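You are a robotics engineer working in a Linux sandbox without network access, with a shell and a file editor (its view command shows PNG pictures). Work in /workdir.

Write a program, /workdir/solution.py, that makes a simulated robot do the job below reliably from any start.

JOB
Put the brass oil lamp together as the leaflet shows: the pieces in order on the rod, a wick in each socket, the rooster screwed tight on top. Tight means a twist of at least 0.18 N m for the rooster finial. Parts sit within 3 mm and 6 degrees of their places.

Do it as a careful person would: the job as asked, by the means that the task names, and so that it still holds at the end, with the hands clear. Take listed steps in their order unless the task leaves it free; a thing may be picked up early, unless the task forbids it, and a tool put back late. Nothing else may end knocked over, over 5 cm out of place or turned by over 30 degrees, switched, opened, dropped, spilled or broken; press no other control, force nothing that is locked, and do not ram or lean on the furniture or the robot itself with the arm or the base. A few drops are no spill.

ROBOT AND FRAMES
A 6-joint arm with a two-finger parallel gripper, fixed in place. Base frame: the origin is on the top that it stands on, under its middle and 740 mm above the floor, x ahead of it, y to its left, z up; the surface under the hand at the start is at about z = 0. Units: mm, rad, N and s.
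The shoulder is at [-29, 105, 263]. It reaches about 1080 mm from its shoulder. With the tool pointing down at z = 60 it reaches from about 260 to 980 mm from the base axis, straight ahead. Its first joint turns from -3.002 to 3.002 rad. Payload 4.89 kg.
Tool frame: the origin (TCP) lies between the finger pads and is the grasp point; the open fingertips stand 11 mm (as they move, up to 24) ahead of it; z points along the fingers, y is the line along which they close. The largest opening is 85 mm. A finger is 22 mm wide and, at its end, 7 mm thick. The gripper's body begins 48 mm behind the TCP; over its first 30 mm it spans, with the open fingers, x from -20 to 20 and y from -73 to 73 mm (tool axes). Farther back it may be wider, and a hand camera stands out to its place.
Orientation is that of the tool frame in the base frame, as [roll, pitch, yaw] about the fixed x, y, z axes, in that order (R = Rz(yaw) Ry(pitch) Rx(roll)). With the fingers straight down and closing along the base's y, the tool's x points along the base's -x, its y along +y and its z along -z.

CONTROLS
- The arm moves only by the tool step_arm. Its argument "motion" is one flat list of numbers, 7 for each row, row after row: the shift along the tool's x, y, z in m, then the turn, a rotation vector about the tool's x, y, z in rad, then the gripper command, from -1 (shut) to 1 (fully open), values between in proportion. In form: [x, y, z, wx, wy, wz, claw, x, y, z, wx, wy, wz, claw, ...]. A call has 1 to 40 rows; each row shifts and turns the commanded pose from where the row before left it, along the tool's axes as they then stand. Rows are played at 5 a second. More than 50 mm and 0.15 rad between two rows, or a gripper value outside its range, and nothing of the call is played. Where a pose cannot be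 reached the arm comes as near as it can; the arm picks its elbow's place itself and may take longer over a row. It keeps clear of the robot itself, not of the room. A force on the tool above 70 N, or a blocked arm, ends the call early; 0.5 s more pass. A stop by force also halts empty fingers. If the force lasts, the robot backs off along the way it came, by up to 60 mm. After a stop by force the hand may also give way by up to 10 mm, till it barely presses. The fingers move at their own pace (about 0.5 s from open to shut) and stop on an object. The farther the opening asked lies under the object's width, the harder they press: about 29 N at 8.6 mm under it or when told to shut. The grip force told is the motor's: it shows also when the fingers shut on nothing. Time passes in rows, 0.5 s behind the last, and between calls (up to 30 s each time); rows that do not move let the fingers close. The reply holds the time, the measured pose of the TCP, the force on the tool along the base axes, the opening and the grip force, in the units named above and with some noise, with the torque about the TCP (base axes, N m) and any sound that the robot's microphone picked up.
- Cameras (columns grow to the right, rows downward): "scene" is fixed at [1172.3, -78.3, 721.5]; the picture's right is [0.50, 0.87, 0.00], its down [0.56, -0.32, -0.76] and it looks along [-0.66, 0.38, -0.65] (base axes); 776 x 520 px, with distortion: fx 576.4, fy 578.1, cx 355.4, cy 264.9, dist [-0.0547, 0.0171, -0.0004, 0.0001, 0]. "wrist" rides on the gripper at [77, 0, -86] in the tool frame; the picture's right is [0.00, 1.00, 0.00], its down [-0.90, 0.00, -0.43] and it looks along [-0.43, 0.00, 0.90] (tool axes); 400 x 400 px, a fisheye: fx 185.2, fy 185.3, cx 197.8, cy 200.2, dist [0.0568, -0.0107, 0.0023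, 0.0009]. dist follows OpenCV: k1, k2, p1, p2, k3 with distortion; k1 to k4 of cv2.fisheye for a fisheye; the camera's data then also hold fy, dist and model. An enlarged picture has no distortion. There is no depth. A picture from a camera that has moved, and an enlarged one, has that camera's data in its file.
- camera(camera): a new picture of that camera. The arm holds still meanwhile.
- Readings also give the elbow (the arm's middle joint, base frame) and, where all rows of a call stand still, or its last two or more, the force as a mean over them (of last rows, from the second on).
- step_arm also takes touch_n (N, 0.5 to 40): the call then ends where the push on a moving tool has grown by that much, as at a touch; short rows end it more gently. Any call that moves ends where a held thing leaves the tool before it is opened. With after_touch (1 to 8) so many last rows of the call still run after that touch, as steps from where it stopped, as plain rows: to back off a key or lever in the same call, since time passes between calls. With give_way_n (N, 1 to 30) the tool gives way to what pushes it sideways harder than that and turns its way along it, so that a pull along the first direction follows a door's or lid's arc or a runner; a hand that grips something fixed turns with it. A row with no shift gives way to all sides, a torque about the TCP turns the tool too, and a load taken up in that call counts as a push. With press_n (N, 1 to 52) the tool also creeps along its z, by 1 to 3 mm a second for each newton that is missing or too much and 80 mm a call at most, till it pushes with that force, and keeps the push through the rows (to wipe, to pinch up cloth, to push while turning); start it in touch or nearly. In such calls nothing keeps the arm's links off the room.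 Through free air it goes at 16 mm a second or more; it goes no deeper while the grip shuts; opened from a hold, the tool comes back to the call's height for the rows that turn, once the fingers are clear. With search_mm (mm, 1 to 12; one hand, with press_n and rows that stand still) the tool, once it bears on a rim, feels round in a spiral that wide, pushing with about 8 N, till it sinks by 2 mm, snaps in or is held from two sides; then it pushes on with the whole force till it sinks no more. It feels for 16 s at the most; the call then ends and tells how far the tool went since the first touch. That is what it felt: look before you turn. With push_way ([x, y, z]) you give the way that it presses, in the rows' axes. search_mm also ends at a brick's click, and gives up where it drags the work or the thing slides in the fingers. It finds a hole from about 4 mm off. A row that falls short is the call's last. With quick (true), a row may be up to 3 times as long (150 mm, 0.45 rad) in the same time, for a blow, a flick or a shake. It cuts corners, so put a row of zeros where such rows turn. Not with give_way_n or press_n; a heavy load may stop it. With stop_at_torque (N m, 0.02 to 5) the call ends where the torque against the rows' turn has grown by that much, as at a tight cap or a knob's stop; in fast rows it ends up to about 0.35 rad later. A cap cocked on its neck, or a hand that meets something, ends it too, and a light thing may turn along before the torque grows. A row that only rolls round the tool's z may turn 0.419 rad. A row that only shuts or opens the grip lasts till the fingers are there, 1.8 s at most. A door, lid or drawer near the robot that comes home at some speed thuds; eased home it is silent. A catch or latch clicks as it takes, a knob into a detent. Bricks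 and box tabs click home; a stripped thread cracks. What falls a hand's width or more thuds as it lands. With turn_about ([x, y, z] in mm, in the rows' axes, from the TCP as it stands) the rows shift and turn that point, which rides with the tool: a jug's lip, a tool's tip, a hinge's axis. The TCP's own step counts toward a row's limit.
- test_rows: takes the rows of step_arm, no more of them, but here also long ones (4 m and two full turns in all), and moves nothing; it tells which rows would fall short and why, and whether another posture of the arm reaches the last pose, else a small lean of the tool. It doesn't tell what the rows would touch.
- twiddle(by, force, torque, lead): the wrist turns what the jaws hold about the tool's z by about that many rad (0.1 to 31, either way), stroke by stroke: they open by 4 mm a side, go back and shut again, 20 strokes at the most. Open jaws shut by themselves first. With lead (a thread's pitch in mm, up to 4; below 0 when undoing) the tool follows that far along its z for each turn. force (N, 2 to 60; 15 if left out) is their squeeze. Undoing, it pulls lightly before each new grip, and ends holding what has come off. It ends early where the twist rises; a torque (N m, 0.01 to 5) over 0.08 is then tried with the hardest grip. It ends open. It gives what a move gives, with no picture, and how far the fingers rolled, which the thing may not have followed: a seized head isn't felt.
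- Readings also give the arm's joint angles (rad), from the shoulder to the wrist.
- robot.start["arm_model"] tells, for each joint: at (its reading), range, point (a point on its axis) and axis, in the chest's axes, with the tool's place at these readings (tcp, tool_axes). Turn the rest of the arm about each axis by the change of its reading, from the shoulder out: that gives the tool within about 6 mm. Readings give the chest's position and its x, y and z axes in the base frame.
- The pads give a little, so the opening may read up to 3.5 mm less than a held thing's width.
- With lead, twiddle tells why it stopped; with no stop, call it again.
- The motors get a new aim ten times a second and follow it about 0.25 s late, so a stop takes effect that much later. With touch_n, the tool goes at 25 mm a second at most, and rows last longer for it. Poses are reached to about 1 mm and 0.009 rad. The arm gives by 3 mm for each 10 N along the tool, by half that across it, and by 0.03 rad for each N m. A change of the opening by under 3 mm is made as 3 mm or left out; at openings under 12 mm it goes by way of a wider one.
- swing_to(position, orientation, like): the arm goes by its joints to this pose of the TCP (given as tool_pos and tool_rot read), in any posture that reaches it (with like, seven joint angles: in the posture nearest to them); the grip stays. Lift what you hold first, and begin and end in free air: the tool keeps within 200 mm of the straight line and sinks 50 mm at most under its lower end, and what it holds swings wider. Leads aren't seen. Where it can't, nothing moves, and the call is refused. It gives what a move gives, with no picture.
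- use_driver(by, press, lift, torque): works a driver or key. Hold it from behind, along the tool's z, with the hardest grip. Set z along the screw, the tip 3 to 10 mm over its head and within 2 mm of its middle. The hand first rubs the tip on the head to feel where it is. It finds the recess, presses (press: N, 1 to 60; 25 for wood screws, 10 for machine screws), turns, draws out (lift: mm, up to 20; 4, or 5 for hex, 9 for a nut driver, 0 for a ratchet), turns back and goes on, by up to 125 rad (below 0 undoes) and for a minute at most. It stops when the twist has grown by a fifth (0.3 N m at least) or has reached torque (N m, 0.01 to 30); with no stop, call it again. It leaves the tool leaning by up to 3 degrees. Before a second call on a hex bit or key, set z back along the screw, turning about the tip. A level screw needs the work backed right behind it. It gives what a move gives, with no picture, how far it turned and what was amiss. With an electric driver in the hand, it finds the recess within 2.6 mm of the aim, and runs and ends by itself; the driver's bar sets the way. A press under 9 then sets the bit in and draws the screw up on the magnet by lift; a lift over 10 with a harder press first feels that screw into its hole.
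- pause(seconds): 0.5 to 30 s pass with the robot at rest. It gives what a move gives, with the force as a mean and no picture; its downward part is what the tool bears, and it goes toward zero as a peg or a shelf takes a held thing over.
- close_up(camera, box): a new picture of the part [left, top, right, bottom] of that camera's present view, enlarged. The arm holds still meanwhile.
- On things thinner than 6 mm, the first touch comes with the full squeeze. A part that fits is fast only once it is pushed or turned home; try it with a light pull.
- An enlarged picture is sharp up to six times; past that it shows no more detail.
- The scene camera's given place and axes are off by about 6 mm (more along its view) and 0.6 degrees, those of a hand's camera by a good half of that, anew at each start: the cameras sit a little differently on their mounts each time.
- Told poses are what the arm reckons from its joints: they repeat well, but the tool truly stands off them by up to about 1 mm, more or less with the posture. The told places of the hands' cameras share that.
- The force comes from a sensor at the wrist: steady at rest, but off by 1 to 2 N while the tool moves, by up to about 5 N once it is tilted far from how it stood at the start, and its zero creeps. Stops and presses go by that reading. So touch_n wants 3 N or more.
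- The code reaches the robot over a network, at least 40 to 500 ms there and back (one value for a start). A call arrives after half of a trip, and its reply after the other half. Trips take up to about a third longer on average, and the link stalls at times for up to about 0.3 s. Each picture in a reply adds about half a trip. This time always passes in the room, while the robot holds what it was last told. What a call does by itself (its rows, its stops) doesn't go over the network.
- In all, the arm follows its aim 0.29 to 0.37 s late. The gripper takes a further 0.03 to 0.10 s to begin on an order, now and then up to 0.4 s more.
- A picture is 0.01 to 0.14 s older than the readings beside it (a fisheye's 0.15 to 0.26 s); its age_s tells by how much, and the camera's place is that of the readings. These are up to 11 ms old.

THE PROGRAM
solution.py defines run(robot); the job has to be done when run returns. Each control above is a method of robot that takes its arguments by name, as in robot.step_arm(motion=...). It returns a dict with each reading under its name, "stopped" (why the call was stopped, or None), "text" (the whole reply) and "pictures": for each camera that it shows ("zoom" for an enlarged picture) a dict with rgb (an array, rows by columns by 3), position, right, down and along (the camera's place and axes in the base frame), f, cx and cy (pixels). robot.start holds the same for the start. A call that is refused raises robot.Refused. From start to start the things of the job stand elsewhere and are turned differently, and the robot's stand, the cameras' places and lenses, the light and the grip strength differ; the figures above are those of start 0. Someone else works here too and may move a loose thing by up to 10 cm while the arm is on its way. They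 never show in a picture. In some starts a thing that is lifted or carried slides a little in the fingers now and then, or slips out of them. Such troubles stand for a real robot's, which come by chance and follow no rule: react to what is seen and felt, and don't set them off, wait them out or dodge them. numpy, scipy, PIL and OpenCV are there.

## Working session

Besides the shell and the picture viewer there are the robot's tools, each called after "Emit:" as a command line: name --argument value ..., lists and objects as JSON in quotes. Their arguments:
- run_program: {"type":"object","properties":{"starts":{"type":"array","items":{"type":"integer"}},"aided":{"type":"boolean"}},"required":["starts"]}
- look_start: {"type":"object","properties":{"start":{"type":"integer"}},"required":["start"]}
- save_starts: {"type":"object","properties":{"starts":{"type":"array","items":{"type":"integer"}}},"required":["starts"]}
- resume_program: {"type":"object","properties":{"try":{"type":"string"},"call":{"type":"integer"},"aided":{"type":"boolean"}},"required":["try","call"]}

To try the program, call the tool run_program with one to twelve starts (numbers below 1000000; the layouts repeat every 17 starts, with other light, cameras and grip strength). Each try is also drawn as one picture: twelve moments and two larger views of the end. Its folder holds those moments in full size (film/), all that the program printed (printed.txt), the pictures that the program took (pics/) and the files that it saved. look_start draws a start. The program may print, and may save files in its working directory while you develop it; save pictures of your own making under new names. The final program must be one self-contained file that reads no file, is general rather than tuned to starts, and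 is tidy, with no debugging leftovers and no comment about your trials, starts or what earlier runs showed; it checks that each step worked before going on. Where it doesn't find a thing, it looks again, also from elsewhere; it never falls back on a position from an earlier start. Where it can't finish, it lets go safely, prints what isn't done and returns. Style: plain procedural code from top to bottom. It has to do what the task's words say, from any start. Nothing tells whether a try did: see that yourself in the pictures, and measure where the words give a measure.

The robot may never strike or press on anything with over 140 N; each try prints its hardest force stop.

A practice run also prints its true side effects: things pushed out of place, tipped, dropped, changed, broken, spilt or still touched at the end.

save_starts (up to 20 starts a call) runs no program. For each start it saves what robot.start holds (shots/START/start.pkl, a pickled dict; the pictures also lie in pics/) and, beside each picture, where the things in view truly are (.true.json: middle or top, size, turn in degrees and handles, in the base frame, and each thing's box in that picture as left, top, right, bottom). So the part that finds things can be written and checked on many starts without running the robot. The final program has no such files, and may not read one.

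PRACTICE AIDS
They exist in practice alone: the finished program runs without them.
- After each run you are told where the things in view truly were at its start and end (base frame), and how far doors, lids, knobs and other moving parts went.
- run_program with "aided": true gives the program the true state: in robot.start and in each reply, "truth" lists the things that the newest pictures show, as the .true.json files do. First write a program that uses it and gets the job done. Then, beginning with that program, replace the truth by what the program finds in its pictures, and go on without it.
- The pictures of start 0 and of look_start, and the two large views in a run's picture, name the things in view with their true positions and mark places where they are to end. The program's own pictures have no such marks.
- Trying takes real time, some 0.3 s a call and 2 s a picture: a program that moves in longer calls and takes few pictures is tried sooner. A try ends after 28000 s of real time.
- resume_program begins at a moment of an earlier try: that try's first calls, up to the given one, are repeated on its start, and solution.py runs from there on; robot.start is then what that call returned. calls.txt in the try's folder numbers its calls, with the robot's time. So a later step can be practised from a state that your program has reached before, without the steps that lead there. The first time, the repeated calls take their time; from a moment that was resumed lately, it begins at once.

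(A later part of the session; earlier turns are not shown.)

View /workdir/v/a.png

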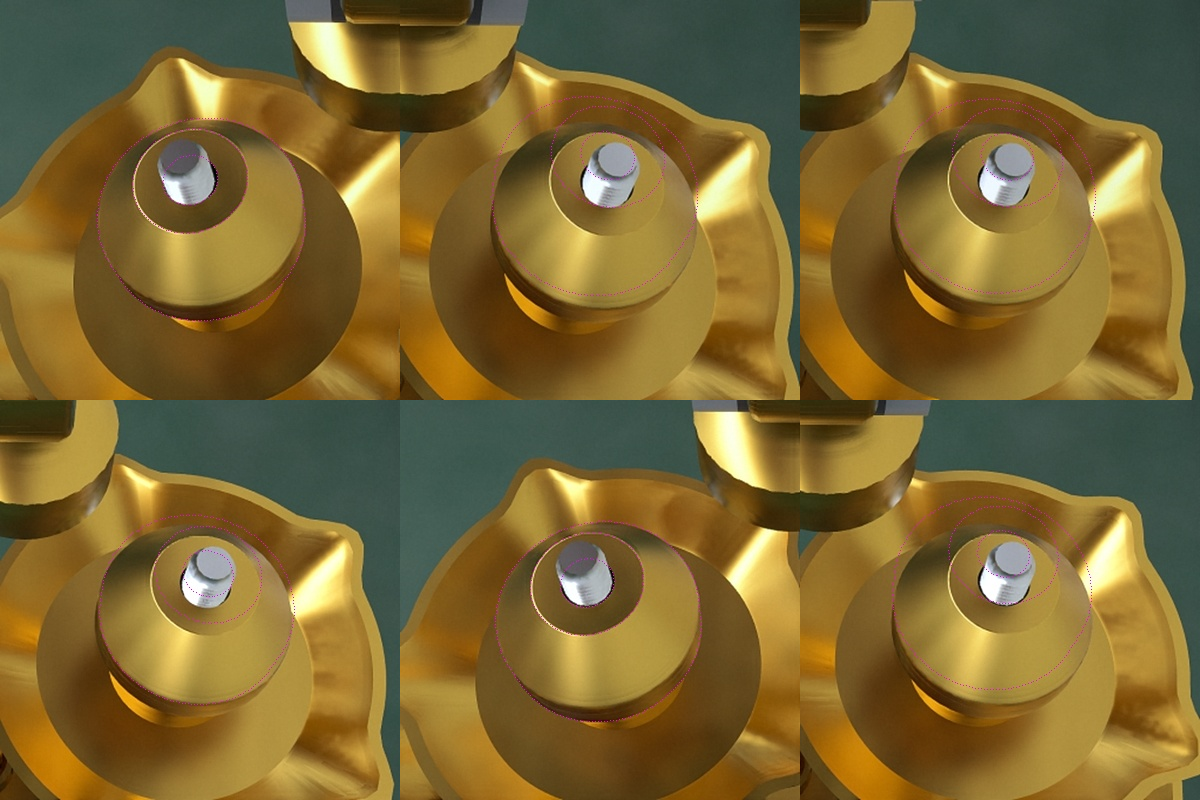

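```bash
cd /workdir && wc -l src/*.py && cat src/a_head.py src/b_geom.py src/c_shapes.py
```

```text
   50 src/a_head.py
   98 src/b_geom.py
  116 src/c_shapes.py
   88 src/d_cam.py
  128 src/e_fit.py
  195 src/f_move.py
  221 src/g_look.py
  263 src/h_pick.py
  305 src/i_build.py
  108 src/j_screw.py
   91 src/z_run.py
 1663 total
"""Assemble the brass oil lamp: pieces on the rod, wicks in the sockets, rooster screwed on top.

Lengths are in mm and angles in rad.  A pose of the hand is [x, y, z, azimuth, tilt]: the fingers
close along a level line, the hand camera lies toward the azimuth, and a positive tilt leans the
hand that way.  A shape is a list of convex point sets in the frame of its thing.
"""
from types import SimpleNamespace

import cv2
import numpy as np
from scipy.spatial.transform import Rotation

UP = np.array([0.0, 0.0, 1.0])
FIFTH = 2 * np.pi / 5

# The arm and its stand.
BASE_AXIS = np.array([60.0, 0.0])
SHOULDER_HEIGHT, UPPER_ARM, FOREARM, SIDE_OFFSET, WRIST_LINK, HAND_LENGTH = 263, 425, 392, 134, 100, 242
JOINT_LOW = np.array([-2.9, -1.55, 0.16, -1.0, 0.35, -2.98])
JOINT_HIGH = np.array([2.9, 1.85, 2.78, 4.2, 2.79, 2.98])
STAND = [(x, y, 55, 105) for x in (-95, 10, 115) for y in (-185, -115, -45, 25, 95)]
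STAND += [(60, 0, 80, 330), (-85, -175, 45, 1500)]
FULL_OPENING = 85.0
SHUT = 0.0
TOUCH = 5.0                                  # N of push that end a careful move
HOVER = 12.0                                 # gap between a held piece and the rod's tip while looking
RISES = (120, 70, 35, 16, 0)                 # heights over a grip by which the hand comes down
BACK_OFF = 45.0                              # way that the opened fingers draw back along their length
LEAN, MOST_TURN = 0.73, 1.74                 # tilt of the hand that takes a lying thing, and its largest turn
FETCH_TILTS = 0.04 * np.arange(-19, 19)
FOOT_SHIFT = 40.0                            # how far the foot is slid aside where it is in the way
FORK, WIDE = 15.0, 72.0                      # openings that turn the rooster loosely, and that turn round it
TIGHT, FIRM = 0.3, 0.23                      # N m of twist that are aimed at, and that do if it rises no more
AZIMUTHS = np.arange(36) * 2 * np.pi / 36

# The map of the wall and the leaflet: half its width, and its cells.
MAP_SPAN, MAP_CELL = 1400, 10
LEAFLET_HEIGHT, LEAFLET_LEAN = 270.0, 0.43

job = SimpleNamespace()


class Trouble(Exception):
    """A step did not work; the text says what was seen or felt."""


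class Dropped(Trouble):
    """What the fingers held has left them."""


# ---------------------------------------------------------------- geometry

def wrap(angle, period=2 * np.pi):
    return (angle + period / 2) % period - period / 2


def heading(azimuth):
    return np.stack([np.cos(azimuth), np.sin(azimuth), 0.0 * azimuth], -1)


def azimuth_of(vector):
    return np.arctan2(vector[..., 1], vector[..., 0])


def turned(rotation_vector):
    return Rotation.from_rotvec(rotation_vector).as_matrix()


def tool_axes(pose):
    """The tool's axes, as columns, for one pose or many."""
    level, tilt = heading(pose[..., 3]), pose[..., 4:5]
    x = level * np.cos(tilt) - UP * np.sin(tilt)
    z = -level * np.sin(tilt) - UP * np.cos(tilt)
    return np.stack([x, np.cross(z, x), z], -1)


def shifted(pose, shift):
    return np.r_[pose[:3] + shift, pose[3:]]


def fingertip_reach(opening):
    """How far the fingertips stand ahead of the TCP."""
    return np.sqrt(57.0 ** 2 - (opening / 2 - 6.4) ** 2) - 33.0


def pad_corner(opening, side=1):
    """The middle between the pads' front corners on the camera's side (1) or the other (-1)."""
    return np.array([10.5 * side, 0.0, fingertip_reach(opening) - 0.5])


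def pose_with(tool_point, place, azimuth, tilt):
    """The pose that brings a point of the tool frame to a place."""
    pose = np.r_[place, azimuth, tilt]
    return shifted(pose, -tool_axes(pose) @ tool_point)


def solve_arm(poses):
    """Joint angles for the poses, and each link's ends, radius and number of covering balls."""
    axes = tool_axes(poses)
    x, z = axes[:, :, 0], axes[:, :, 2]
    wrist = poses[:, :3] - HAND_LENGTH * z
    out = wrist[:, :2] - BASE_AXIS
    q1 = azimuth_of(out) - np.arcsin(np.minimum(SIDE_OFFSET / np.linalg.norm(out, axis=1), 1))
    ahead = heading(q1)
    side = np.cross(UP, ahead)
    link = np.cross(z, side)
    link /= np.linalg.norm(link, axis=1)[:, None]
    base = np.r_[BASE_AXIS, SHOULDER_HEIGHT]
    knuckle = wrist - WRIST_LINK * link
    far, high = ((knuckle - base) * ahead).sum(1), knuckle[:, 2] - SHOULDER_HEIGHT
    bend = (far ** 2 + high ** 2 - UPPER_ARM ** 2 - FOREARM ** 2) / (2 * UPPER_ARM * FOREARM)
    q3 = np.arccos(np.clip(bend, -1, 1))
    q2 = np.arctan2(far, high) - np.arctan2(FOREARM * np.sin(q3), UPPER_ARM + FOREARM * np.cos(q3))
    q4 = q2 + q3 + np.arctan2(link[:, 2], (link * ahead).sum(1))
    q5 = np.arccos((z * side).sum(1))
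    q6 = np.arctan2(-(x * np.cross(z, link)).sum(1), -(x * link).sum(1))
    elbow = base + UPPER_ARM * (ahead * np.sin(q2)[:, None] + UP * np.cos(q2)[:, None])
    links = [(elbow, knuckle - SIDE_OFFSET * side, 50, 11), (knuckle - 150 * side, knuckle, 44, 6),
             (knuckle - 20 * link, wrist, 44, 5), (wrist - 20 * z, wrist + 95 * z, 46, 4),
             ((base + elbow) / 2 + SIDE_OFFSET * side, elbow + SIDE_OFFSET * side, 62, 5)]
    return np.stack([q1, q2, q3, q4, q5, q6], 1), links


def hand_balls(opening):
    """Balls [x, y, z, radius] in the tool frame that cover the hand; the first 16 are the fingers."""
    half, tip = opening / 2, fingertip_reach(opening)
    balls = [(x, s * (half + 7), tip - back, 7.5) for s in (-1, 1) for x in (-5, 5) for back in (6, 16, 27, 38)]
    for share in np.linspace(0, 1, 4):
        y = (half + 17) * (1 - share) + (44 + half / 3) * share
        balls += [(0, s * y, (tip - 48) * (1 - share) - 78 * share, 19) for s in (-1, 1)]
    balls += [(0, y, -70, 25) for y in (-20, 20)] + [(0, 0, -118, 45)]
    balls += [(-40, y, z, 18) for y in (-8, 8) for z in (-96, -112)] + [(81, 0, -97, 21), (54, 0, -115, 14)]
    return np.array(balls, float)


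def robot_balls(poses, opening, load):
    """Middles and radii of balls that cover hand, load and arm, and the joint angles."""
    joints, links = solve_arm(poses)
    hand = np.vstack([hand_balls(opening), load])
    middles = [poses[:, None, :3] + np.einsum('nij,mj->nmi', tool_axes(poses), hand[:, :3])]
    radii = [hand[:, 3]]
    for first, last, radius, count in links:
        share = np.linspace(0, 1, count)[None, :, None]
        middles.append(first[:, None] * (1 - share) + last[:, None] * share)
        radii.append(np.full(count, radius))
    return np.hstack(middles), np.concatenate(radii), joints


# ---------------------------------------------------------------- the lamp's parts

def ring(radius, height, count=48):
    return radius * heading(np.arange(count) * 2 * np.pi / count) + height * UP


def lathe(*profiles):
    """One convex part for each list of (radius, height)."""
    return [np.vstack([ring(*point) for point in profile]) for profile in profiles]


def five_times(points):
    return [points @ turned(k * FIFTH * UP).T for k in range(5)]


def make_kind(name, solid, lines=(), period=0.0, grip=None, tilts=(0.66, 0.75), leans=(), lying_grip=None):
    """A kind of thing: its shape, the lines on its top, and the turn after which it looks the same (0 if round).

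    grip is the width that the fingers take when it stands, and the height of the pads' low corners.
    tilts are those of the hand then; a strong tilt lets the rod pass beside the hand.
    leans are the angles of its axis from the upright at which it can lie.
    lying_grip is the width that they take then, and the corners' place along its axis and under it.
    """
    points = np.vstack(solid)
    rests = [turned([-lean, 0, 0]) @ turned(flip * UP) for lean in (0, *leans)
             for flip in ([0, np.pi] if lean and period else [0])]
    return SimpleNamespace(name=name, solid=solid, lines=list(lines), period=period, rests=rests, grip=grip,
                           tilts=tilts, lying_grip=lying_grip, points=points, height=points[:, 2].max(), seat=0.0)


def bead(name, profiles, **handling):
    top = profiles[-1][-1]
    return make_kind(name, lathe(*profiles), [ring(*top), ring(BORE, top[1])], **handling)


def dish(name, bowl, spout, height, sockets=()):
    spout = np.array(spout, float)
    solid = lathe(bowl, [(13, 3), (13, height - 1), (12, height)]) + five_times(np.vstack([spout, spout * [1, -1, 1]]))
    return make_kind(name, solid, [ring(12.1, height), ring(BORE, height), *sockets], FIFTH, grip=(26, 8))


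def rooster_solid():
    plates = [[(-4, 16), (-4, 25), (2.5, 25), (3.6, 16)],
              [(-4, 24.7), (-13.2, 28.7), (-18, 37.9), (-1.2, 42.4), (5.9, 43.5), (14.5, 37.4), (10.6, 29.3), (2.5, 25)],
              [(-18, 37.9), (-18.1, 51.5), (-7.7, 47.8), (-1.2, 42.4)],
              [(-18.1, 51.5), (-20.7, 62.8), (-15.7, 65.9), (-11.1, 63.6), (-7.7, 47.8)],
              [(-18.1, 52.5), (-25.5, 55.8), (-20, 58.6)],
              [(5.9, 43.5), (9.2, 54.5), (16.2, 60.2), (23.8, 58.7), (27.4, 51.6), (21.2, 34.7), (14.5, 37.4)]]
    body = [np.array([(x, y, z) for x, z in plate for y in (-4.9, 4.9)]) for plate in plates]
    return lathe([(12.1, 0), (13, 1.7), (13, 12.4), (7.3, 16.8)]) + body


def pad_lines(opening):
    """The edges of the finger pads that the hand camera sees, in the tool frame."""
    half, tip, lines = opening / 2, fingertip_reach(opening), []
    for side in (-1, 1):
        face = [(12.05, side * (half + y), tip - z) for y, z in ((1.57, 4.3), (6.6, 4.3), (6.6, 38.4), (1.57, 38.4))]
        edge = [(x, side * half, tip - z) for x, z in ((9.76, 1.06), (-9.76, 1.06), (-9.76, 35))]
        lines += [np.array(face), np.array(edge[:2]), np.array(edge[1:])]
    return lines


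BORE, ROD_RADIUS, ROD_TOP = 4.5, 4.0, 239.0
SOCKET, SOCKET_TOP = np.array([42.7, 0.0, 3.0]), 13.0
FOOT = make_kind('lamp', lathe([(66, 0), (66, 5), (58.2, 12), (43.6, 19.4)], [(41, 21), (25.6, 27.2)],
                               [(25.6, 27.2), (16, 35)], [(19.2, 36.6), (19.2, 40)]), grip=(8, 46))
TALL_BALUSTER = bead('tall baluster', [[(17, 0), (17, 3.6), (13, 7.2)], [(13, 8.7), (21, 19.7), (11.6, 36)],
                                       [(11.6, 36), (11.5, 48)]],
                     grip=(23, 38.5), leans=(1.37, 1.9), lying_grip=(42, 23, 12))
COLLAR = bead('flat collar', [[(19.6, 0), (23, 2.2), (23, 10.8), (19.3, 13)]],
              grip=(46, 3.7), leans=(1.57,), lying_grip=(46, 17, 14))
BALL = bead('ball bead', [[(11.2, 0), (16.1, 6), (17.1, 13), (16.1, 20), (11, 26)]],
            grip=(34, 5), leans=(1.57,), lying_grip=(34, 19, 13))
WAISTED_BALUSTER = bead('waisted baluster', [[(16, 0), (16, 3.7), (9.6, 8.5)], [(9.6, 8.5), (9.6, 23)],
                                             [(9.6, 23), (16, 28.3), (16, 32)]],
                        grip=(32, 3.7), leans=(1.57,), lying_grip=(32, 31, 10))
CONE = bead('cone bead', [[(18, 0), (18.1, 7.9), (9.5, 20)]],
            grip=(36, 3.7), leans=(1.57, 2.19, 3.14), lying_grip=(36, 14, 13))
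LARGE_DISH = dish('large dish', [(50, 0), (64.7, 16.7), (63, 17.4)],
                  [(75.4, 0.9, 16.7), (73.7, 5.1, 16.8), (63.3, 15.2, 16.8), (49.8, 3.6, 0)], 27,
                  five_times(ring(8.6, SOCKET_TOP, 24) + SOCKET * [1, 1, 0]))
SMALL_DISH = dish('small dish', [(30.2, 0), (41.3, 11.9), (39.8, 12.4)],
                  [(48, 0.6, 11.9), (47, 3.3, 12), (40.6, 9.8, 12), (30, 2.3, 0)], 23)
WICK = make_kind('wick', lathe([(4.9, 0), (6, 1.4), (6, 21.1), (3.5, 24.1)]), [ring(3.5, 24.1)],
                 grip=(12, 13.5), tilts=(0.35, 0.5, 0.66), leans=(1.57,), lying_grip=(12, 18, 4))
ROOSTER = make_kind('rooster', rooster_solid(), period=2 * np.pi,
                    grip=(10, 24), tilts=(0.0,), leans=(1.73,), lying_grip=(26, 19.5, 7.7))
PIECES = [TALL_BALUSTER, COLLAR, LARGE_DISH, BALL, WAISTED_BALUSTER, SMALL_DISH, CONE]
KINDS = [*PIECES, WICK, ROOSTER]
for under, upon in zip([FOOT, *PIECES], [*PIECES, ROOSTER]):
    upon.seat = under.seat + under.height


def placed(parts, place, axes):
    return [place + part @ axes.T for part in parts]


def lamp_with(pieces):
    """The kind of the lamp with these pieces on its rod; the wicks count with the large dish."""
    solid = [part + piece.seat * UP for piece in [FOOT, *pieces] for part in piece.solid]
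    if LARGE_DISH not in pieces:
        return make_kind('lamp', solid)
    return make_kind('lamp', solid + five_times(WICK.points + SOCKET + LARGE_DISH.seat * UP), period=FIFTH)


def make_thing(kind, place, axes, worth=1.0):
    """A thing where it was seen, how surely, and upright cylinders [x, y, radius, top] that cover it."""
    parts = placed(kind.solid, place, axes)
    cylinders = [(*place[:2], ROD_RADIUS + 1, ROD_TOP + 1)] if kind.name == 'lamp' else []
    for part in parts:
        middle, radius = cv2.minEnclosingCircle(part[:, :2].astype(np.float32))
        cylinders.append((*middle, radius, part[:, 2].max() + (11 if kind is WICK else 0)))
    return SimpleNamespace(kind=kind, place=place, axes=axes, parts=parts, cylinders=cylinders,
                           middle=np.vstack(parts).mean(0), worth=worth)
```

```bash
cd /workdir && cat src/d_cam.py src/e_fit.py
```

```text
# ---------------------------------------------------------------- cameras

def camera_axes(pic):
    return np.column_stack([pic['right'], pic['down'], pic['along']])


def project(pic, points):
    """Pixels of points of the base frame."""
    local = (points - pic['position']) @ camera_axes(pic)
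    flat = local[..., :2] / np.maximum(local[..., 2:], 1.0)
    if 'dist' in pic:
        k, r = pic['dist'], np.linalg.norm(flat, axis=-1, keepdims=True) + 1e-9
        if pic['model'] == 'fisheye':
            t = np.arctan(r)
            flat = flat * t * (1 + k[0] * t ** 2 + k[1] * t ** 4 + k[2] * t ** 6 + k[3] * t ** 8) / r
        else:
            r = np.minimum(r, 1.2)
            flat = flat * (1 + k[0] * r ** 2 + k[1] * r ** 4)
    return flat * [pic['f'], pic.get('fy', pic['f'])] + [pic['cx'], pic['cy']]


def on_plane(pic, pixels, height):
    """Where the rays through pixels of a scene picture or a close-up meet a level plane."""
    flat = (pixels - np.array([pic['cx'], pic['cy']])) / [pic['f'], pic.get('fy', pic['f'])]
    if 'dist' in pic:
        square = (flat ** 2).sum(-1, keepdims=True)
        flat = flat / (1 + pic['dist'][0] * square + pic['dist'][1] * square ** 2)
    ray = flat[..., :1] * pic['right'] + flat[..., 1:] * pic['down'] + pic['along']
    return pic['position'] + ray * (height - pic['position'][2]) / np.minimum(ray[..., 2:], -0.02)


def pixels_per_mm(pic, point):
    return pic['f'] / max((point - pic['position']) @ pic['along'], 40)


def in_picture(pic, pixels, border=0):
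    size = np.array(pic['rgb'].shape[1::-1])
    return ((pixels >= border) & (pixels <= size - 1 - border)).all(-1)


def hues(rgb):
    """Red and blue against green, on a log scale: these do not change with the brightness."""
    level = np.log(np.maximum(rgb, 0) + 8)
    return level[..., 0] - level[..., 1], level[..., 2] - level[..., 1]


def disc(radius):
    return cv2.getStructuringElement(cv2.MORPH_ELLIPSE, (2 * int(radius) + 1,) * 2)


def prepared(pic):
    """The picture with masks of what is brass, bare table, pale wall or leaflet, and the rack's wood."""
    rgb = pic['rgb'].astype(np.float32)
    soft = cv2.GaussianBlur(rgb, (0, 0), 1.0)
    red, blue = hues(soft)
    brass = (blue < -0.38) & (blue + 1.2 * red < -0.05)
    return dict(pic, smooth=cv2.GaussianBlur(rgb, (0, 0), 0.6), brass=brass, bare=(red < -0.06) & ~brass,
                pale=(abs(red - 0.04) < 0.11) & (abs(blue + 0.04) < 0.14) & (soft.sum(2) > 180),
                wood=(red > 0.3) & (blue < -0.2) & ~brass)


def wrist_lens():
    """The hand camera's data where the hand is now."""
    axes = job.axes @ job.wrist_axes
    return dict(position=job.place + job.axes @ job.wrist_place, right=axes[:, 0], down=axes[:, 1], along=axes[:, 2])


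def close_up(camera, points, spare=0.0):
    """An enlarged picture that takes in the points, with some mm to spare around them."""
    lens = dict(job.wrist, **wrist_lens()) if camera == 'wrist' else job.scene
    size = np.array(lens['rgb'].shape[1::-1])
    pixels = project(lens, points)
    low, high = pixels.min(0), pixels.max(0)
    rim = spare * lens['f'] / np.linalg.norm(points.mean(0) - lens['position'])
    half = size * np.clip((((high - low) / 2 + rim) / size).max(), 1 / 12, 0.25)
    middle = np.clip((low + high) / 2, half, size - half)
    box = [int(round(v)) for v in (*(middle - half), *(middle + half))]
    pic = job.robot.close_up(camera=camera, box=box)['pictures']['zoom']
    if camera == 'wrist':
        job.axes = Rotation.from_matrix(camera_axes(pic) @ job.told_axes.T).as_matrix()
        job.place = pic['position'] - job.axes @ job.told_place
        pic.update(wrist_lens())
    else:
        pic['position'] = lens['position']
    job.view = dict(prepared(pic), camera=camera)
    return job.view


# ---------------------------------------------------------------- fitting shapes to pictures

def silhouette(pic, parts):
    mask = np.zeros(pic['rgb'].shape[:2], np.uint8)
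    for part in parts:
        pixels = np.clip(project(pic, part), -4000, 4000)
        cv2.fillConvexPoly(mask, cv2.convexHull(np.round(pixels * 16).astype(np.int32)), 1, shift=4)
    return mask


def sample(image, pixels):
    """The image's values at a table of pixels."""
    return cv2.remap(image, pixels.astype(np.float32), None, cv2.INTER_LINEAR, borderMode=cv2.BORDER_REPLICATE)


def share_of(colour, points):
    """The share of the points at which the last close-up shows a colour."""
    return sample(job.view[colour].astype(np.uint8), project(job.view, points)[None]).mean()


def trace(pic, loop):
    """Evenly spaced points on a closed line, and its normals in the picture."""
    pixels = project(pic, loop)
    edges = np.roll(pixels, -1, 0) - pixels
    lengths = np.linalg.norm(edges, axis=1) + 1e-9
    ends = np.cumsum(lengths)
    spots = np.arange(ends[-1] % 3 / 2, ends[-1], max(3, ends[-1] / 400))
    k = np.searchsorted(ends, spots)
    rest = ((ends[k] - spots) / lengths[k])[:, None]
    return loop[k] * rest + np.roll(loop, -1, 0)[k] * (1 - rest), edges[k, ::-1] * [1, -1] / lengths[k, None]


def outline(pic, parts):
    """Points on the outline of the parts as the picture sees them, and its outward normals."""
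    hulls = [part[cv2.convexHull(project(pic, part).astype(np.float32), returnPoints=False)[:, 0]] for part in parts]
    points, normals = (np.vstack(column) for column in zip(*(trace(pic, hull) for hull in hulls)))
    free = sample(silhouette(pic, parts), (project(pic, points) + 1.6 * normals)[None])[0] == 0
    return points[free], normals[free]


def find_edges(image, pixels, normals, reach, brass):
    """How far along each normal the best edge lies, and how clear it is, from 0 to 1."""
    steps = np.arange(-reach - 2, reach + 2.1, 0.5)
    along = normals[:, ::-1] * [1, -1]
    lines = pixels[:, None] + steps[None, :, None] * normals[:, None]
    colours = sum(sample(image, lines + side * along[:, None]) for side in (-1, 0, 1)) / 3
    change = np.linalg.norm(colours[:, 5:-3] - colours[:, 3:-5], axis=2)
    contrast = change / (change + 0.06 * colours[:, 4:-4].sum(2) + 3)
    score = contrast * np.exp(-0.4 * (steps[4:-4] / reach) ** 2)
    if brass:
        warmth = np.minimum(np.subtract(*hues(colours)), 0.55)
        score *= 0.2 + 0.8 * np.clip((warmth[:, :-8] - warmth[:, 8:]) / 0.27, 0, 1)
    peak = (change[:, 1:-1] >= change[:, 2:]) & (change[:, 1:-1] >= change[:, :-2])
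    score = score[:, 1:-1] * peak
    rows, best = np.arange(len(pixels)), score.argmax(1)
    before, at, after = (change[rows, best + k] for k in range(3))
    between = 0.25 * (before - after) / np.minimum(before - 2 * at + after, -1e-6)
    return steps[5:-5][best] + np.clip(between, -0.25, 0.25), np.clip(score[rows, best] / 0.3, 0, 1)


def visible_edges(pic, kind, place, axes):
    """The edges of a thing that the picture can show: points, normals, and whether brass ends there."""
    edges = [(*outline(pic, placed(kind.solid, place, axes)), True)] if kind.solid else []
    eye = axes.T @ (pic['position'] - place)
    lines = [line for line in kind.lines if not kind.solid or eye[2] - line[0, 2] > 0.1 * np.linalg.norm(eye)]
    edges += [(*trace(pic, line), False) for line in placed(lines, place, axes)]
    inside = [in_picture(pic, project(pic, points), 3) for points, _, _ in edges]
    return [(points[k], normals[k], brass) for (points, normals, brass), k in zip(edges, inside) if k.any()]


def freedom_of(shifts=(), turns=()):
    return np.array([np.r_[shift, 0, 0, 0] for shift in shifts] + [np.r_[0, 0, 0, turn] for turn in turns])


def fit(pic, kind, place, axes, freedom, slack=3.0):
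    """Move a shape onto the edges in a picture, which lie up to slack mm off at first.

    Each row of freedom is a shift and a turn in the base frame by which the thing may well be off.
    Gives the place, the axes, and the share of the shape's edges that then lie on a clear edge.
    """
    image = pic['smooth']
    start_place, start_axes, amounts, share = place, axes, np.zeros(len(freedom)), 0.0
    for reach in np.round(np.geomspace(max(slack * pixels_per_mm(pic, place), 3), 1.6, 6)):
        slopes, offsets, weights = [], [], []
        for points, normals, brass in visible_edges(pic, kind, place, axes):
            pixels = project(pic, points)
            offset, weight = find_edges(image, pixels, normals, reach, brass)
            moves = freedom[:, None, :3] + np.cross(freedom[:, None, 3:], points - place)
            slopes.append(((project(pic, points + 0.01 * moves) - pixels) * normals).sum(2).T / 0.01)
            offsets.append(offset)
            weights.append(weight)
        if not slopes:
            return place, axes, 0.0
        slope, offset, weight = np.vstack(slopes), np.concatenate(offsets), np.concatenate(weights)
        step = np.zeros(len(freedom))
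        for scale in (reach, reach / 2, reach / 4, reach / 4):
            trust = 0.3 * weight / (1 + ((offset - slope @ step) / max(scale, 1)) ** 2) ** 2
            normal = slope.T @ (slope * trust[:, None]) + np.eye(len(freedom))
            step = np.linalg.solve(normal, slope.T @ (trust * offset) - amounts)
        amounts += step
        change = amounts @ freedom
        place, axes = start_place + change[:3], turned(change[3:]) @ start_axes
        share = np.mean((np.abs(offset - slope @ step) < 1.0) * np.clip(2 * weight - 0.2, 0, 1))
    return place, axes, share


def match(pic, evidence, kind, place, axes, span):
    """Slide a shape's silhouette by up to span over evidence that is 1 on brass and -1 off it.

    Gives how well it then agrees, in square mm and as a share of its size, and its place.
    """
    parts = placed(kind.solid, place, axes)
    points = np.vstack(parts)
    middle, pixels = points.mean(0), project(pic, points)
    scale = pixels_per_mm(pic, middle)
    rim, pad = int(3 * scale) + 1, int(span * scale) + 1
    corner = np.floor(pixels.min(0)) - rim
    size = np.minimum(np.ceil(pixels.max(0) - corner) + rim, 1200).astype(int)
    canvas = dict(pic, cx=pic['cx'] - corner[0], cy=pic['cy'] - corner[1], rgb=np.empty((size[1], size[0], 0)))
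    inside = silhouette(canvas, parts).astype(np.float32)
    template = 1.6 * inside - 0.6 * cv2.dilate(inside, disc(rim))
    shift = np.array([[1, 0, pad - corner[0]], [0, 1, pad - corner[1]]])
    window = cv2.warpAffine(evidence, shift, tuple(size + 2 * pad), flags=cv2.INTER_NEAREST)
    _, best, _, spot = cv2.minMaxLoc(cv2.matchTemplate(window, template, cv2.TM_CCORR))
    moved = on_plane(pic, project(pic, middle) + spot - pad, middle[2]) - middle
    return best / scale ** 2, best / np.abs(template).sum(), place + moved
```

```bash
cd /workdir && cat src/f_move.py src/g_look.py
```

```text
# ---------------------------------------------------------------- planning

def obstacles(ignore=None):
    """Upright cylinders [x, y, radius, top] round all that stands in the hand's way."""
    return STAND + job.rack + [cylinder for thing in job.things if thing is not ignore for cylinder in thing.cylinders]


def load_balls():
    """Balls in the tool frame that cover what the hand holds."""
    if job.held is None:
        return np.empty((0, 4))
    points = np.vstack(job.held.parts)
    points = points[np.unique(np.round(points / 18), axis=0, return_index=True)[1]]
    return np.column_stack([points, np.full(len(points), 4.0)])


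def gaps(poses, opening, cylinders):
    """For each pose, the gaps of the robot's balls to things, wall and table; very negative out of reach."""
    middles, radii, joints = robot_balls(poses, opening, load_balls())
    to_things = np.full(middles.shape[:2], 500.0)
    for x, y, radius, top in cylinders:
        across, over = np.hypot(middles[..., 0] - x, middles[..., 1] - y) - radius, middles[..., 2] - top
        gap = np.where((across > 0) & (over > 0), np.hypot(across, over), np.maximum(across, over))
        to_things = np.minimum(to_things, gap)
    to_table = (middles[..., 2] - radii)[:, 16:len(hand_balls(opening))] + 8
    reached = ((joints > JOINT_LOW) & (joints < JOINT_HIGH)).all(1)
    return np.where(reached[:, None], np.hstack([to_things - radii, wall_gap(middles) - radii, to_table]), -500.0)


def wall_gap(points):
    """How far points keep from the wall, and from the leaflet that leans toward it."""
    cell = np.clip((points[..., :2] + MAP_SPAN) / MAP_CELL, 0, len(job.wall_gap) - 1).astype(int)
    out, height = points @ job.wall_normal, points[..., 2]
    to_face = (out - job.leaflet_front) * np.cos(LEAFLET_LEAN) + height * np.sin(LEAFLET_LEAN)
    beside, over = job.wall_gap[cell[..., 0], cell[..., 1]], np.maximum(to_face, height - LEAFLET_HEIGHT)
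    both = (beside > 0) & (over > 0) & (out < job.leaflet_front)
    return np.minimum(np.where(both, np.hypot(beside, over), np.maximum(beside, over)), out - job.wall_front) - 15


def merits(options, opening, cylinders):
    """For each list of poses, the room that it leaves, less a little for an awkward turn or a strong tilt."""
    options = np.array(options)
    if job.held:
        drawn_back = options[:, -1:].copy()
        drawn_back[..., :3] -= BACK_OFF * tool_axes(drawn_back)[..., 2]
        options = np.hstack([options, drawn_back])
    room = gaps(options.reshape(-1, 5), opening, cylinders).min(1).reshape(options.shape[:2]).min(1)
    awkward = np.abs(wrap(options[:, 0, 3] - azimuth_of(BASE_AXIS - options[:, 0, :2])))
    awkward += 15 * (np.abs(options[:, 0, 4]) - np.abs(options[:, 0, 4]).min())
    return np.where(room > 0, np.minimum(room, 20) + np.clip(room - 20, 0, 40) / 10 + 12 - awkward, room)


def choose(options, opening, cylinders, purpose):
    """The best of several lists of poses."""
    merit = merits(options, opening, cylinders)
    if merit.max() < -4:
        raise Trouble(f'the hand has no room to {purpose}')
    return np.array(options[merit.argmax()])


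def to_polar(pose):
    """Distance and bearing from the first joint's axis, height, the wrist's turn and the tilt."""
    out = pose[:2] - BASE_AXIS
    bearing, first_joint = azimuth_of(out), solve_arm(pose[None])[0][0, 0]
    turn = wrap(pose[3] - first_joint - np.pi) + wrap(first_joint - bearing)
    return np.array([np.linalg.norm(out), bearing, pose[2], turn, pose[4]])


def sweep(corners):
    """Closely spaced poses along a way given by polar corners."""
    points = [corners[0][None]]
    for a, b in zip(corners, corners[1:]):
        step = b - a
        length = np.linalg.norm([step[0], max(a[0], b[0]) * step[1], step[2]])
        count = int(np.ceil(max(length / 36, np.hypot(step[1] + step[3], step[4]) / 0.12) - 1e-6))
        points.append(np.linspace(a, b, 2 * count + 1)[1:])
    far, bearing, height, turn, tilt = np.vstack(points).T
    return np.column_stack([BASE_AXIS + far[:, None] * heading(bearing)[:, :2], height, bearing + np.pi + turn, tilt])


def ways_between(first, last):
    """Lists of polar corners: up, across and down, straight or by a detour, the shortest first."""
    chance = np.random.default_rng(0)
    ways = []
    for height in (0, 90, 140, 200, 290, 350, 420):
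        leave, arrive = first.copy(), last.copy()
        leave[2], arrive[2] = max(first[2], height), max(last[2], height)
        ways.append([first, leave, arrive, last])
        for detour in range(36):
            shares = np.sort(chance.choice([0, 0, 0.5, 1, 1], (1 + detour % 2, 5)), 0)
            vias = leave + (arrive - leave) * shares
            if detour > 8:
                vias[:, 0] = chance.choice([300, 380, 460, 560, 680, 800])
                vias[:, 1] += chance.normal(0, 0.15)
            ways.append([first, leave, *vias, arrive, last])
    return sorted(ways, key=lambda way: np.linalg.norm(np.diff(way, axis=0) * [1, 500, 1.3, 150, 150], axis=1).sum())


def find_way(start, goal, opening):
    """Poses along a short, low way that keeps clear of everything, or None."""
    cylinders = obstacles()
    start_gap, goal_gap = gaps(np.array([start, goal]), opening, cylinders)
    ways = ways_between(to_polar(start), to_polar(goal))
    for margin in (28, 14, 6):
        for corners in ways:
            way = sweep(corners)
            from_start = np.linalg.norm(way[:, :2] - start[:2], axis=1, keepdims=True)
            to_goal = np.linalg.norm(way[:, :2] - goal[:2], axis=1, keepdims=True)
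            wanted = np.minimum(margin, np.minimum(start_gap + 0.1 * from_start, goal_gap + 0.1 * to_goal) - 3)
            if all((gaps(way[k::4], opening, cylinders) >= wanted[k::4]).all() for k in range(min(4, len(way)))):
                return way[2::2] if len(way) > 1 else way
    return None


# ---------------------------------------------------------------- moving

def note(reply):
    job.reply = reply
    job.place = np.array(reply['tool_pos'], float)
    job.axes = Rotation.from_euler('xyz', reply['tool_rot']).as_matrix()
    job.width = reply['gripper_width']
    job.force = np.array(reply.get('mean force', reply['contact_force']), float)


def here():
    """The pose that the hand is in."""
    azimuth = azimuth_of(job.axes[:, 1]) + np.pi / 2
    return np.r_[job.place, azimuth, np.arctan2(-job.axes[:, 2] @ heading(azimuth), -job.axes[2, 2])]


def play(poses, opening=None, rest=2, **stops):
    """Run the hand through the poses, a row each.  Tells whether it got to the last one."""
    job.opening = job.opening if opening is None else opening
    grip = 2 * job.opening / FULL_OPENING - 1
    poses = np.vstack([poses, np.tile(poses[-1], (rest, 1))])
    for first in range(0, len(poses), 40):
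        rows = []
        for pose in poses[first:first + 40]:
            axes = tool_axes(pose)
            rows += [*(job.aim_axes.T @ (pose[:3] - job.aim_place) / 1000),
                     *Rotation.from_matrix(job.aim_axes.T @ axes).as_rotvec(), grip]
            job.aim_place, job.aim_axes = pose[:3], axes
        note(job.robot.step_arm(motion=[float(v) for v in rows], **stops))
        error = Rotation.from_matrix(job.axes.T @ job.aim_axes).magnitude()
        astray = np.linalg.norm(job.place - job.aim_place) > 9 or error > 0.06
        if job.reply['stopped'] or astray:
            on_line = "row's line" in (job.reply['stopped'] or '') and error < 0.02
            job.aim_place, job.aim_axes = job.place, job.aim_axes if on_line else job.axes
        if job.held and job.width < job.held_width - 5:
            name, job.held = job.held.kind.name, None
            job.may_lie.add(name)
            raise Dropped(f'the {name} has slipped out of the fingers')
        if job.reply['stopped'] or astray:
            return False
    return True


def grip(opening):
    """Move the fingers while the arm holds still."""
    job.opening = min(opening, FULL_OPENING)
    note(job.robot.step_arm(motion=2 * ([0.0] * 6 + [float(2 * job.opening / FULL_OPENING - 1)])))


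def line(start, goal, step=36.0):
    change = np.r_[goal[:3] - start[:3], wrap(goal[3] - start[3]), goal[4] - start[4]]
    count = int(max(np.linalg.norm(change[:3]) / step, np.linalg.norm(change[3:]) / 0.12)) + 1
    return np.linspace(start, start + change, count + 1)[1:]


def slide(goal, opening=None, step=36.0, **stops):
    return play(line(here(), goal, step), opening, **stops)


def travel(goal, opening=None):
    """Go to a pose by a way that keeps clear."""
    width = max(job.width, job.opening if opening is None else opening)
    way = find_way(here(), goal, width)
    if way is None:
        raise Trouble('there is no free way for the arm')
    if not play(way, opening):
        raise Trouble(f"the arm did not get where it was sent ({job.reply['stopped']})")


def settle(goal, point, way_in, opening=None, **stops):
    """Come to a pose from a shift away, in stages that take out the arm's error at a point of the tool."""
    bias = np.zeros(5)
    for share in (1.0, 0.45, 0.15, 0.0):
        stage = shifted(goal, share * way_in)
        if not slide(stage + bias, opening, **stops):
            return None
        bias[4] += stage[4] - here()[4]
        bias[:3] += stage[:3] + tool_axes(stage) @ point - job.place - job.axes @ point
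    return bias


# ---------------------------------------------------------------- looking round

def robot_mask(pic):
    """Where arm, hand and load may hide the room in a scene picture."""
    middles, radii, _ = robot_balls(here()[None], job.width, load_balls())
    mask = np.zeros(pic['brass'].shape, np.uint8)
    for middle, radius, pixel in zip(middles[0], radii, np.clip(project(pic, middles[0]), -4000, 4000)):
        cv2.circle(mask, (int(pixel[0]), int(pixel[1])), int((1.2 * radius + 14) * pixels_per_mm(pic, middle)), 1, -1)
    return mask > 0


def contours(mask):
    """The outlines of a mask's patches, the largest first."""
    found = cv2.findContours(mask.astype(np.uint8), cv2.RETR_EXTERNAL, cv2.CHAIN_APPROX_NONE)[0]
    return sorted(found, key=cv2.contourArea, reverse=True)


def filled(pic, contour):
    return cv2.drawContours(np.zeros(pic['brass'].shape, np.uint8), [contour], 0, 1, -1)


def map_wall(pic, mask):
    """Add the pale mask of wall and leaflet to the map, and find the lines along which they meet the table."""
    steps = np.arange(-MAP_SPAN, MAP_SPAN, MAP_CELL) + MAP_CELL / 2
    cells = np.stack(np.meshgrid(steps, steps, [0.0], indexing='ij'), -1)[:, :, 0]
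    pixels = project(pic, cells)
    job.wall = cv2.morphologyEx(job.wall | sample(mask, pixels), cv2.MORPH_CLOSE, disc(12))
    outside, inside = (cv2.distanceTransform(part, cv2.DIST_L2, 5) for part in (1 - job.wall, job.wall))
    job.wall_gap = MAP_CELL * (outside - inside)
    table = sample(pic['bare'].astype(np.uint8), pixels) * in_picture(pic, pixels)
    edge = cells[(inside == 1) & (cv2.dilate(table, disc(2)) > 0)]
    if len(edge) > 40:
        normals = heading(np.radians(np.arange(0, 360, 0.5)))
        offsets = normals @ edge.T
        support = np.array([(np.abs(row[:, None] - row) < 9).sum(1) for row in offsets])
        support[offsets > (normals @ scene_aim())[:, None]] = 0
        best = support.max(1).argmax()
        job.wall_normal, offsets = normals[best], offsets[best]
        job.wall_front = offsets[support[best] > support.max() / 3].min() + 10
        job.leaflet_front = np.percentile(offsets[offsets < job.wall_front + 300], 98)


def map_room():
    """Take a scene picture, and note from it where wall, leaflet and wick rack are."""
    job.scene = prepared(job.robot.camera(camera='scene')['pictures']['scene'])
    job.scene['position'] = job.scene['position'] + job.scene_shift
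    pic, free = job.scene, ~robot_mask(job.scene)
    pic['brass'] &= free
    pale = cv2.morphologyEx((pic['pale'] & free).astype(np.uint8), cv2.MORPH_OPEN, disc(2))
    for contour in contours(pale)[:1]:
        map_wall(pic, filled(pic, contour))
    rack = []
    for contour in contours(pic['wood'] & free)[:6]:
        box = cv2.minAreaRect(on_plane(pic, contour[:, 0], 7)[:, :2].astype(np.float32))
        if 20 < min(box[1]) < 90 and max(box[1]) < 230:
            corners = np.roll(cv2.boxPoints(box), int(box[1][0] < box[1][1]), 0)
            ends = (corners[0] + corners[1]) / 2, (corners[2] + corners[3]) / 2
            rack += [(x, y, min(box[1]) / 2 + 3, 14) for x, y in np.linspace(*ends, 10)[1:-1]]
            rack += [(x, y, 3, 14) for x, y in corners]
    job.rack = rack or job.rack


def scene_aim():
    return on_plane(job.scene, np.array([job.scene['cx'], job.scene['cy']]), 0)


def park():
    """Take the arm out of the scene camera's view, high above everything."""
    now = here()
    tilt = now[4] if job.held else 0.0
    bearings = np.clip(azimuth_of(scene_aim()[:2] - BASE_AXIS) + np.arange(-1.5, 1.6, 0.3), -1.5, 2.0)
    poses = np.array([np.r_[BASE_AXIS + far * heading(bearing)[:2], 400, bearing + np.pi, tilt]
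                      for far in (380, 520, 640) for bearing in bearings])
    middles, radii, _ = robot_balls(poses, job.width, load_balls())
    off_middle = np.linalg.norm(project(job.scene, middles) - [job.scene['cx'], job.scene['cy']], axis=2)
    sizes = (radii / np.linalg.norm(middles - job.scene['position'], axis=2)) ** 2
    cost = (sizes * np.exp(-(off_middle / 240) ** 2)).sum(1) + 1e-5 * np.linalg.norm(poses[:, :3] - now[:3], axis=1)
    cost[gaps(poses, job.width, obstacles()).min(1) < 20] += 100
    roomy = wall_gap(middles).min(1) > 150
    travel(poses[np.argmin(cost + ~roomy)])


def calibrate_wrist():
    """Correct the hand camera's place by the finger pads, whose own place is known."""
    pads = SimpleNamespace(solid=[], lines=pad_lines(job.width))
    pic = close_up('wrist', np.vstack(placed(pads.lines, job.place, job.axes)), 6)
    points, normals, _ = zip(*visible_edges(pic, pads, job.place, job.axes))
    points, normals = np.vstack(points)[::2], np.vstack(normals)[::2]
    sight = (job.place - pic['position']) / np.linalg.norm(job.place - pic['position'])
    steps = np.arange(-9, 9.1, 0.4)
    shifts = np.stack(np.meshgrid(steps, steps, steps[::5]), -1).reshape(-1, 3)
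    shifts = shifts @ [pic['right'], np.cross(sight, pic['right']), sight]
    pixels = project(pic, points + shifts[:, None])
    change = np.linalg.norm(sample(pic['smooth'], pixels + 1.5 * normals)
                            - sample(pic['smooth'], pixels - 1.5 * normals), axis=2)
    shift = shifts[(change / (change + 25)).mean(1).argmax()]
    place, axes, share = fit(pic, pads, job.place + shift, job.axes, freedom_of(3 * np.eye(3), [0.01 * sight]), 1.0)
    if share < 0.5:
        return False
    back = axes.T @ job.axes
    job.wrist_place = back @ (job.wrist_place - job.axes.T @ (place - job.place))
    job.wrist_axes = back @ job.wrist_axes
    return True


def evidence_of(pic):
    return (pic['brass'] - 0.6 * pic['bare'] - 0.4 * (pic['bare'] | pic['pale'] | pic['wood'])).astype(np.float32)


def patches_on_table(pic, brass):
    """The outlines of the brass patches that stand on the table within reach."""
    patches = []
    for contour in contours(brass)[:60]:
        middle = on_plane(pic, contour[:, 0].mean(0), 12)
        scale, mask = pixels_per_mm(pic, middle), filled(pic, contour)
        around = (cv2.dilate(mask, disc(2 + 2 * scale)) > 0) & ~pic['brass']
        if (mask.sum() > 45 * scale ** 2 and np.linalg.norm(middle[:2]) < 1300 and wall_gap(middle) > -15
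                and pic['bare'][around].sum() > 0.35 * around.sum()):
            patches.append(contour)
    return patches


def is_round(kind, axes):
    """Whether the thing looks the same however it is turned on the table."""
    return not kind.period and abs(axes[2, 2]) > 0.99


def guesses(pic, evidence, pixels):
    """For each kind and way to rest, the place and axes in which its silhouette best covers a patch."""
    scale = pixels_per_mm(pic, on_plane(pic, pixels.mean(0), 12))
    span = np.ptp(pixels, axis=0).max() / scale / 2 + 4
    for kind in [job.lamp_kind, *job.loose_kinds]:
        for rest in kind.rests if kind.name in job.may_lie else kind.rests[:1]:
            matches = []
            for yaw in [0] if is_round(kind, rest) else np.arange(0, kind.period or 2 * np.pi, FIFTH / 5):
                axes = turned(yaw * UP) @ rest
                points = kind.points @ axes.T
                middle = points.mean(0)
                spread = on_plane(pic, pixels, middle[2] - points[:, 2].min())
                place = (spread.min(0) + spread.max(0)) / 2 - middle
                if np.ptp(project(pic, place + points), axis=0).max() > 4 * span * scale:
                    break
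                matches.append((*match(pic, evidence, kind, place, axes, span), kind, axes))
            yield from sorted(matches, key=lambda found: -found[0])[:1]


def recognise(pic, evidence, contour):
    """The thing that best explains a brass patch, or None."""
    mask, things = filled(pic, contour) > 0, []
    for _, _, place, kind, axes in sorted(guesses(pic, evidence, contour[:, 0]), key=lambda found: -found[0])[:5]:
        _, agreement, place = match(pic, evidence, kind, place, axes, 10)
        freedom = freedom_of(np.diag([4, 4, 0.3]), [] if is_round(kind, axes) else [0.2 * UP])
        place, axes, share = fit(pic, kind, place, axes, freedom, 2.5 + np.ptp(kind.points[:, 0]) / 40)
        thing = make_thing(kind, place, axes)
        thing.worth = share * max(agreement, 0) ** 0.5 * silhouette(pic, thing.parts)[mask].mean() ** 0.15
        things.append(thing)
    return max((thing for thing in things if thing.worth > 0.3), key=lambda thing: thing.worth, default=None)


def as_numbered(axes):
    """The lamp looks the same after a fifth of a turn: the axes that keep the numbering of its sockets."""
    return turned((job.lamp_yaw + wrap(azimuth_of(axes[:, 0]) - job.lamp_yaw, FIFTH)) * UP)


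def wholly_in(pic, thing):
    return in_picture(pic, project(pic, np.vstack(thing.parts))).mean() > 0.95


def take_stock(pic):
    """Bring the list of things up to date from a close-up."""
    evidence, found = evidence_of(pic), []
    scale = pixels_per_mm(pic, on_plane(pic, np.array(pic['brass'].shape[::-1]) / 2, 0))
    brass = cv2.morphologyEx(pic['brass'].astype(np.uint8), cv2.MORPH_CLOSE, disc(2 * scale))
    if pic['camera'] == 'scene':
        brass[robot_mask(pic)] = 0
    forget_vanished(pic)
    for thing in job.things:
        if in_picture(pic, project(pic, thing.middle), -200) and not wholly_in(pic, thing):
            brass[cv2.dilate(silhouette(pic, thing.parts), disc(2 * scale)) > 0] = 0
    for _ in range(20):
        patches = patches_on_table(pic, cv2.morphologyEx(brass, cv2.MORPH_OPEN, disc(1.5 * scale)))
        if not patches:
            break
        thing, mask = recognise(pic, evidence, patches[0]), filled(pic, patches[0])
        if thing and wholly_in(pic, thing) and (thing.worth > 0.5 or in_picture(pic, patches[0], 2).all()):
            mask = cv2.dilate(silhouette(pic, thing.parts), disc(2 * scale))
            found.append(thing)
            if thing.kind is job.lamp_kind:
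                thing.axes = as_numbered(thing.axes)
        brass[mask > 0], evidence[mask > 0] = 0, 0
    for new in found:
        rivals = [old for old in job.things if np.linalg.norm(old.middle - new.middle) < 25]
        if all(old.kind is new.kind or old.worth < new.worth + 0.1 for old in rivals):
            forget(*rivals)
            job.things.append(new)


def forget(*things):
    job.things = [thing for thing in job.things if not any(thing is gone for gone in things)]


def forget_vanished(pic):
    """Drop the things from the list in whose place the picture shows the bare table."""
    for thing in job.things:
        mask = silhouette(pic, thing.parts) > 0
        if in_picture(pic, project(pic, thing.middle), 2) and mask.any() and pic['bare'][mask].mean() > 0.6:
            forget(thing)


def survey():
    """Find the things on the table with the scene camera."""
    park()
    map_room()
    forget_vanished(job.scene)
    patches = [on_plane(job.scene, contour[:, 0], 12) for contour in patches_on_table(job.scene, job.scene['brass'])]
    while patches:
        pic = close_up('scene', patches.pop(0), 55)
        take_stock(pic)
        patches = [points for points in patches if not in_picture(pic, project(pic, points), 25).all()]
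```

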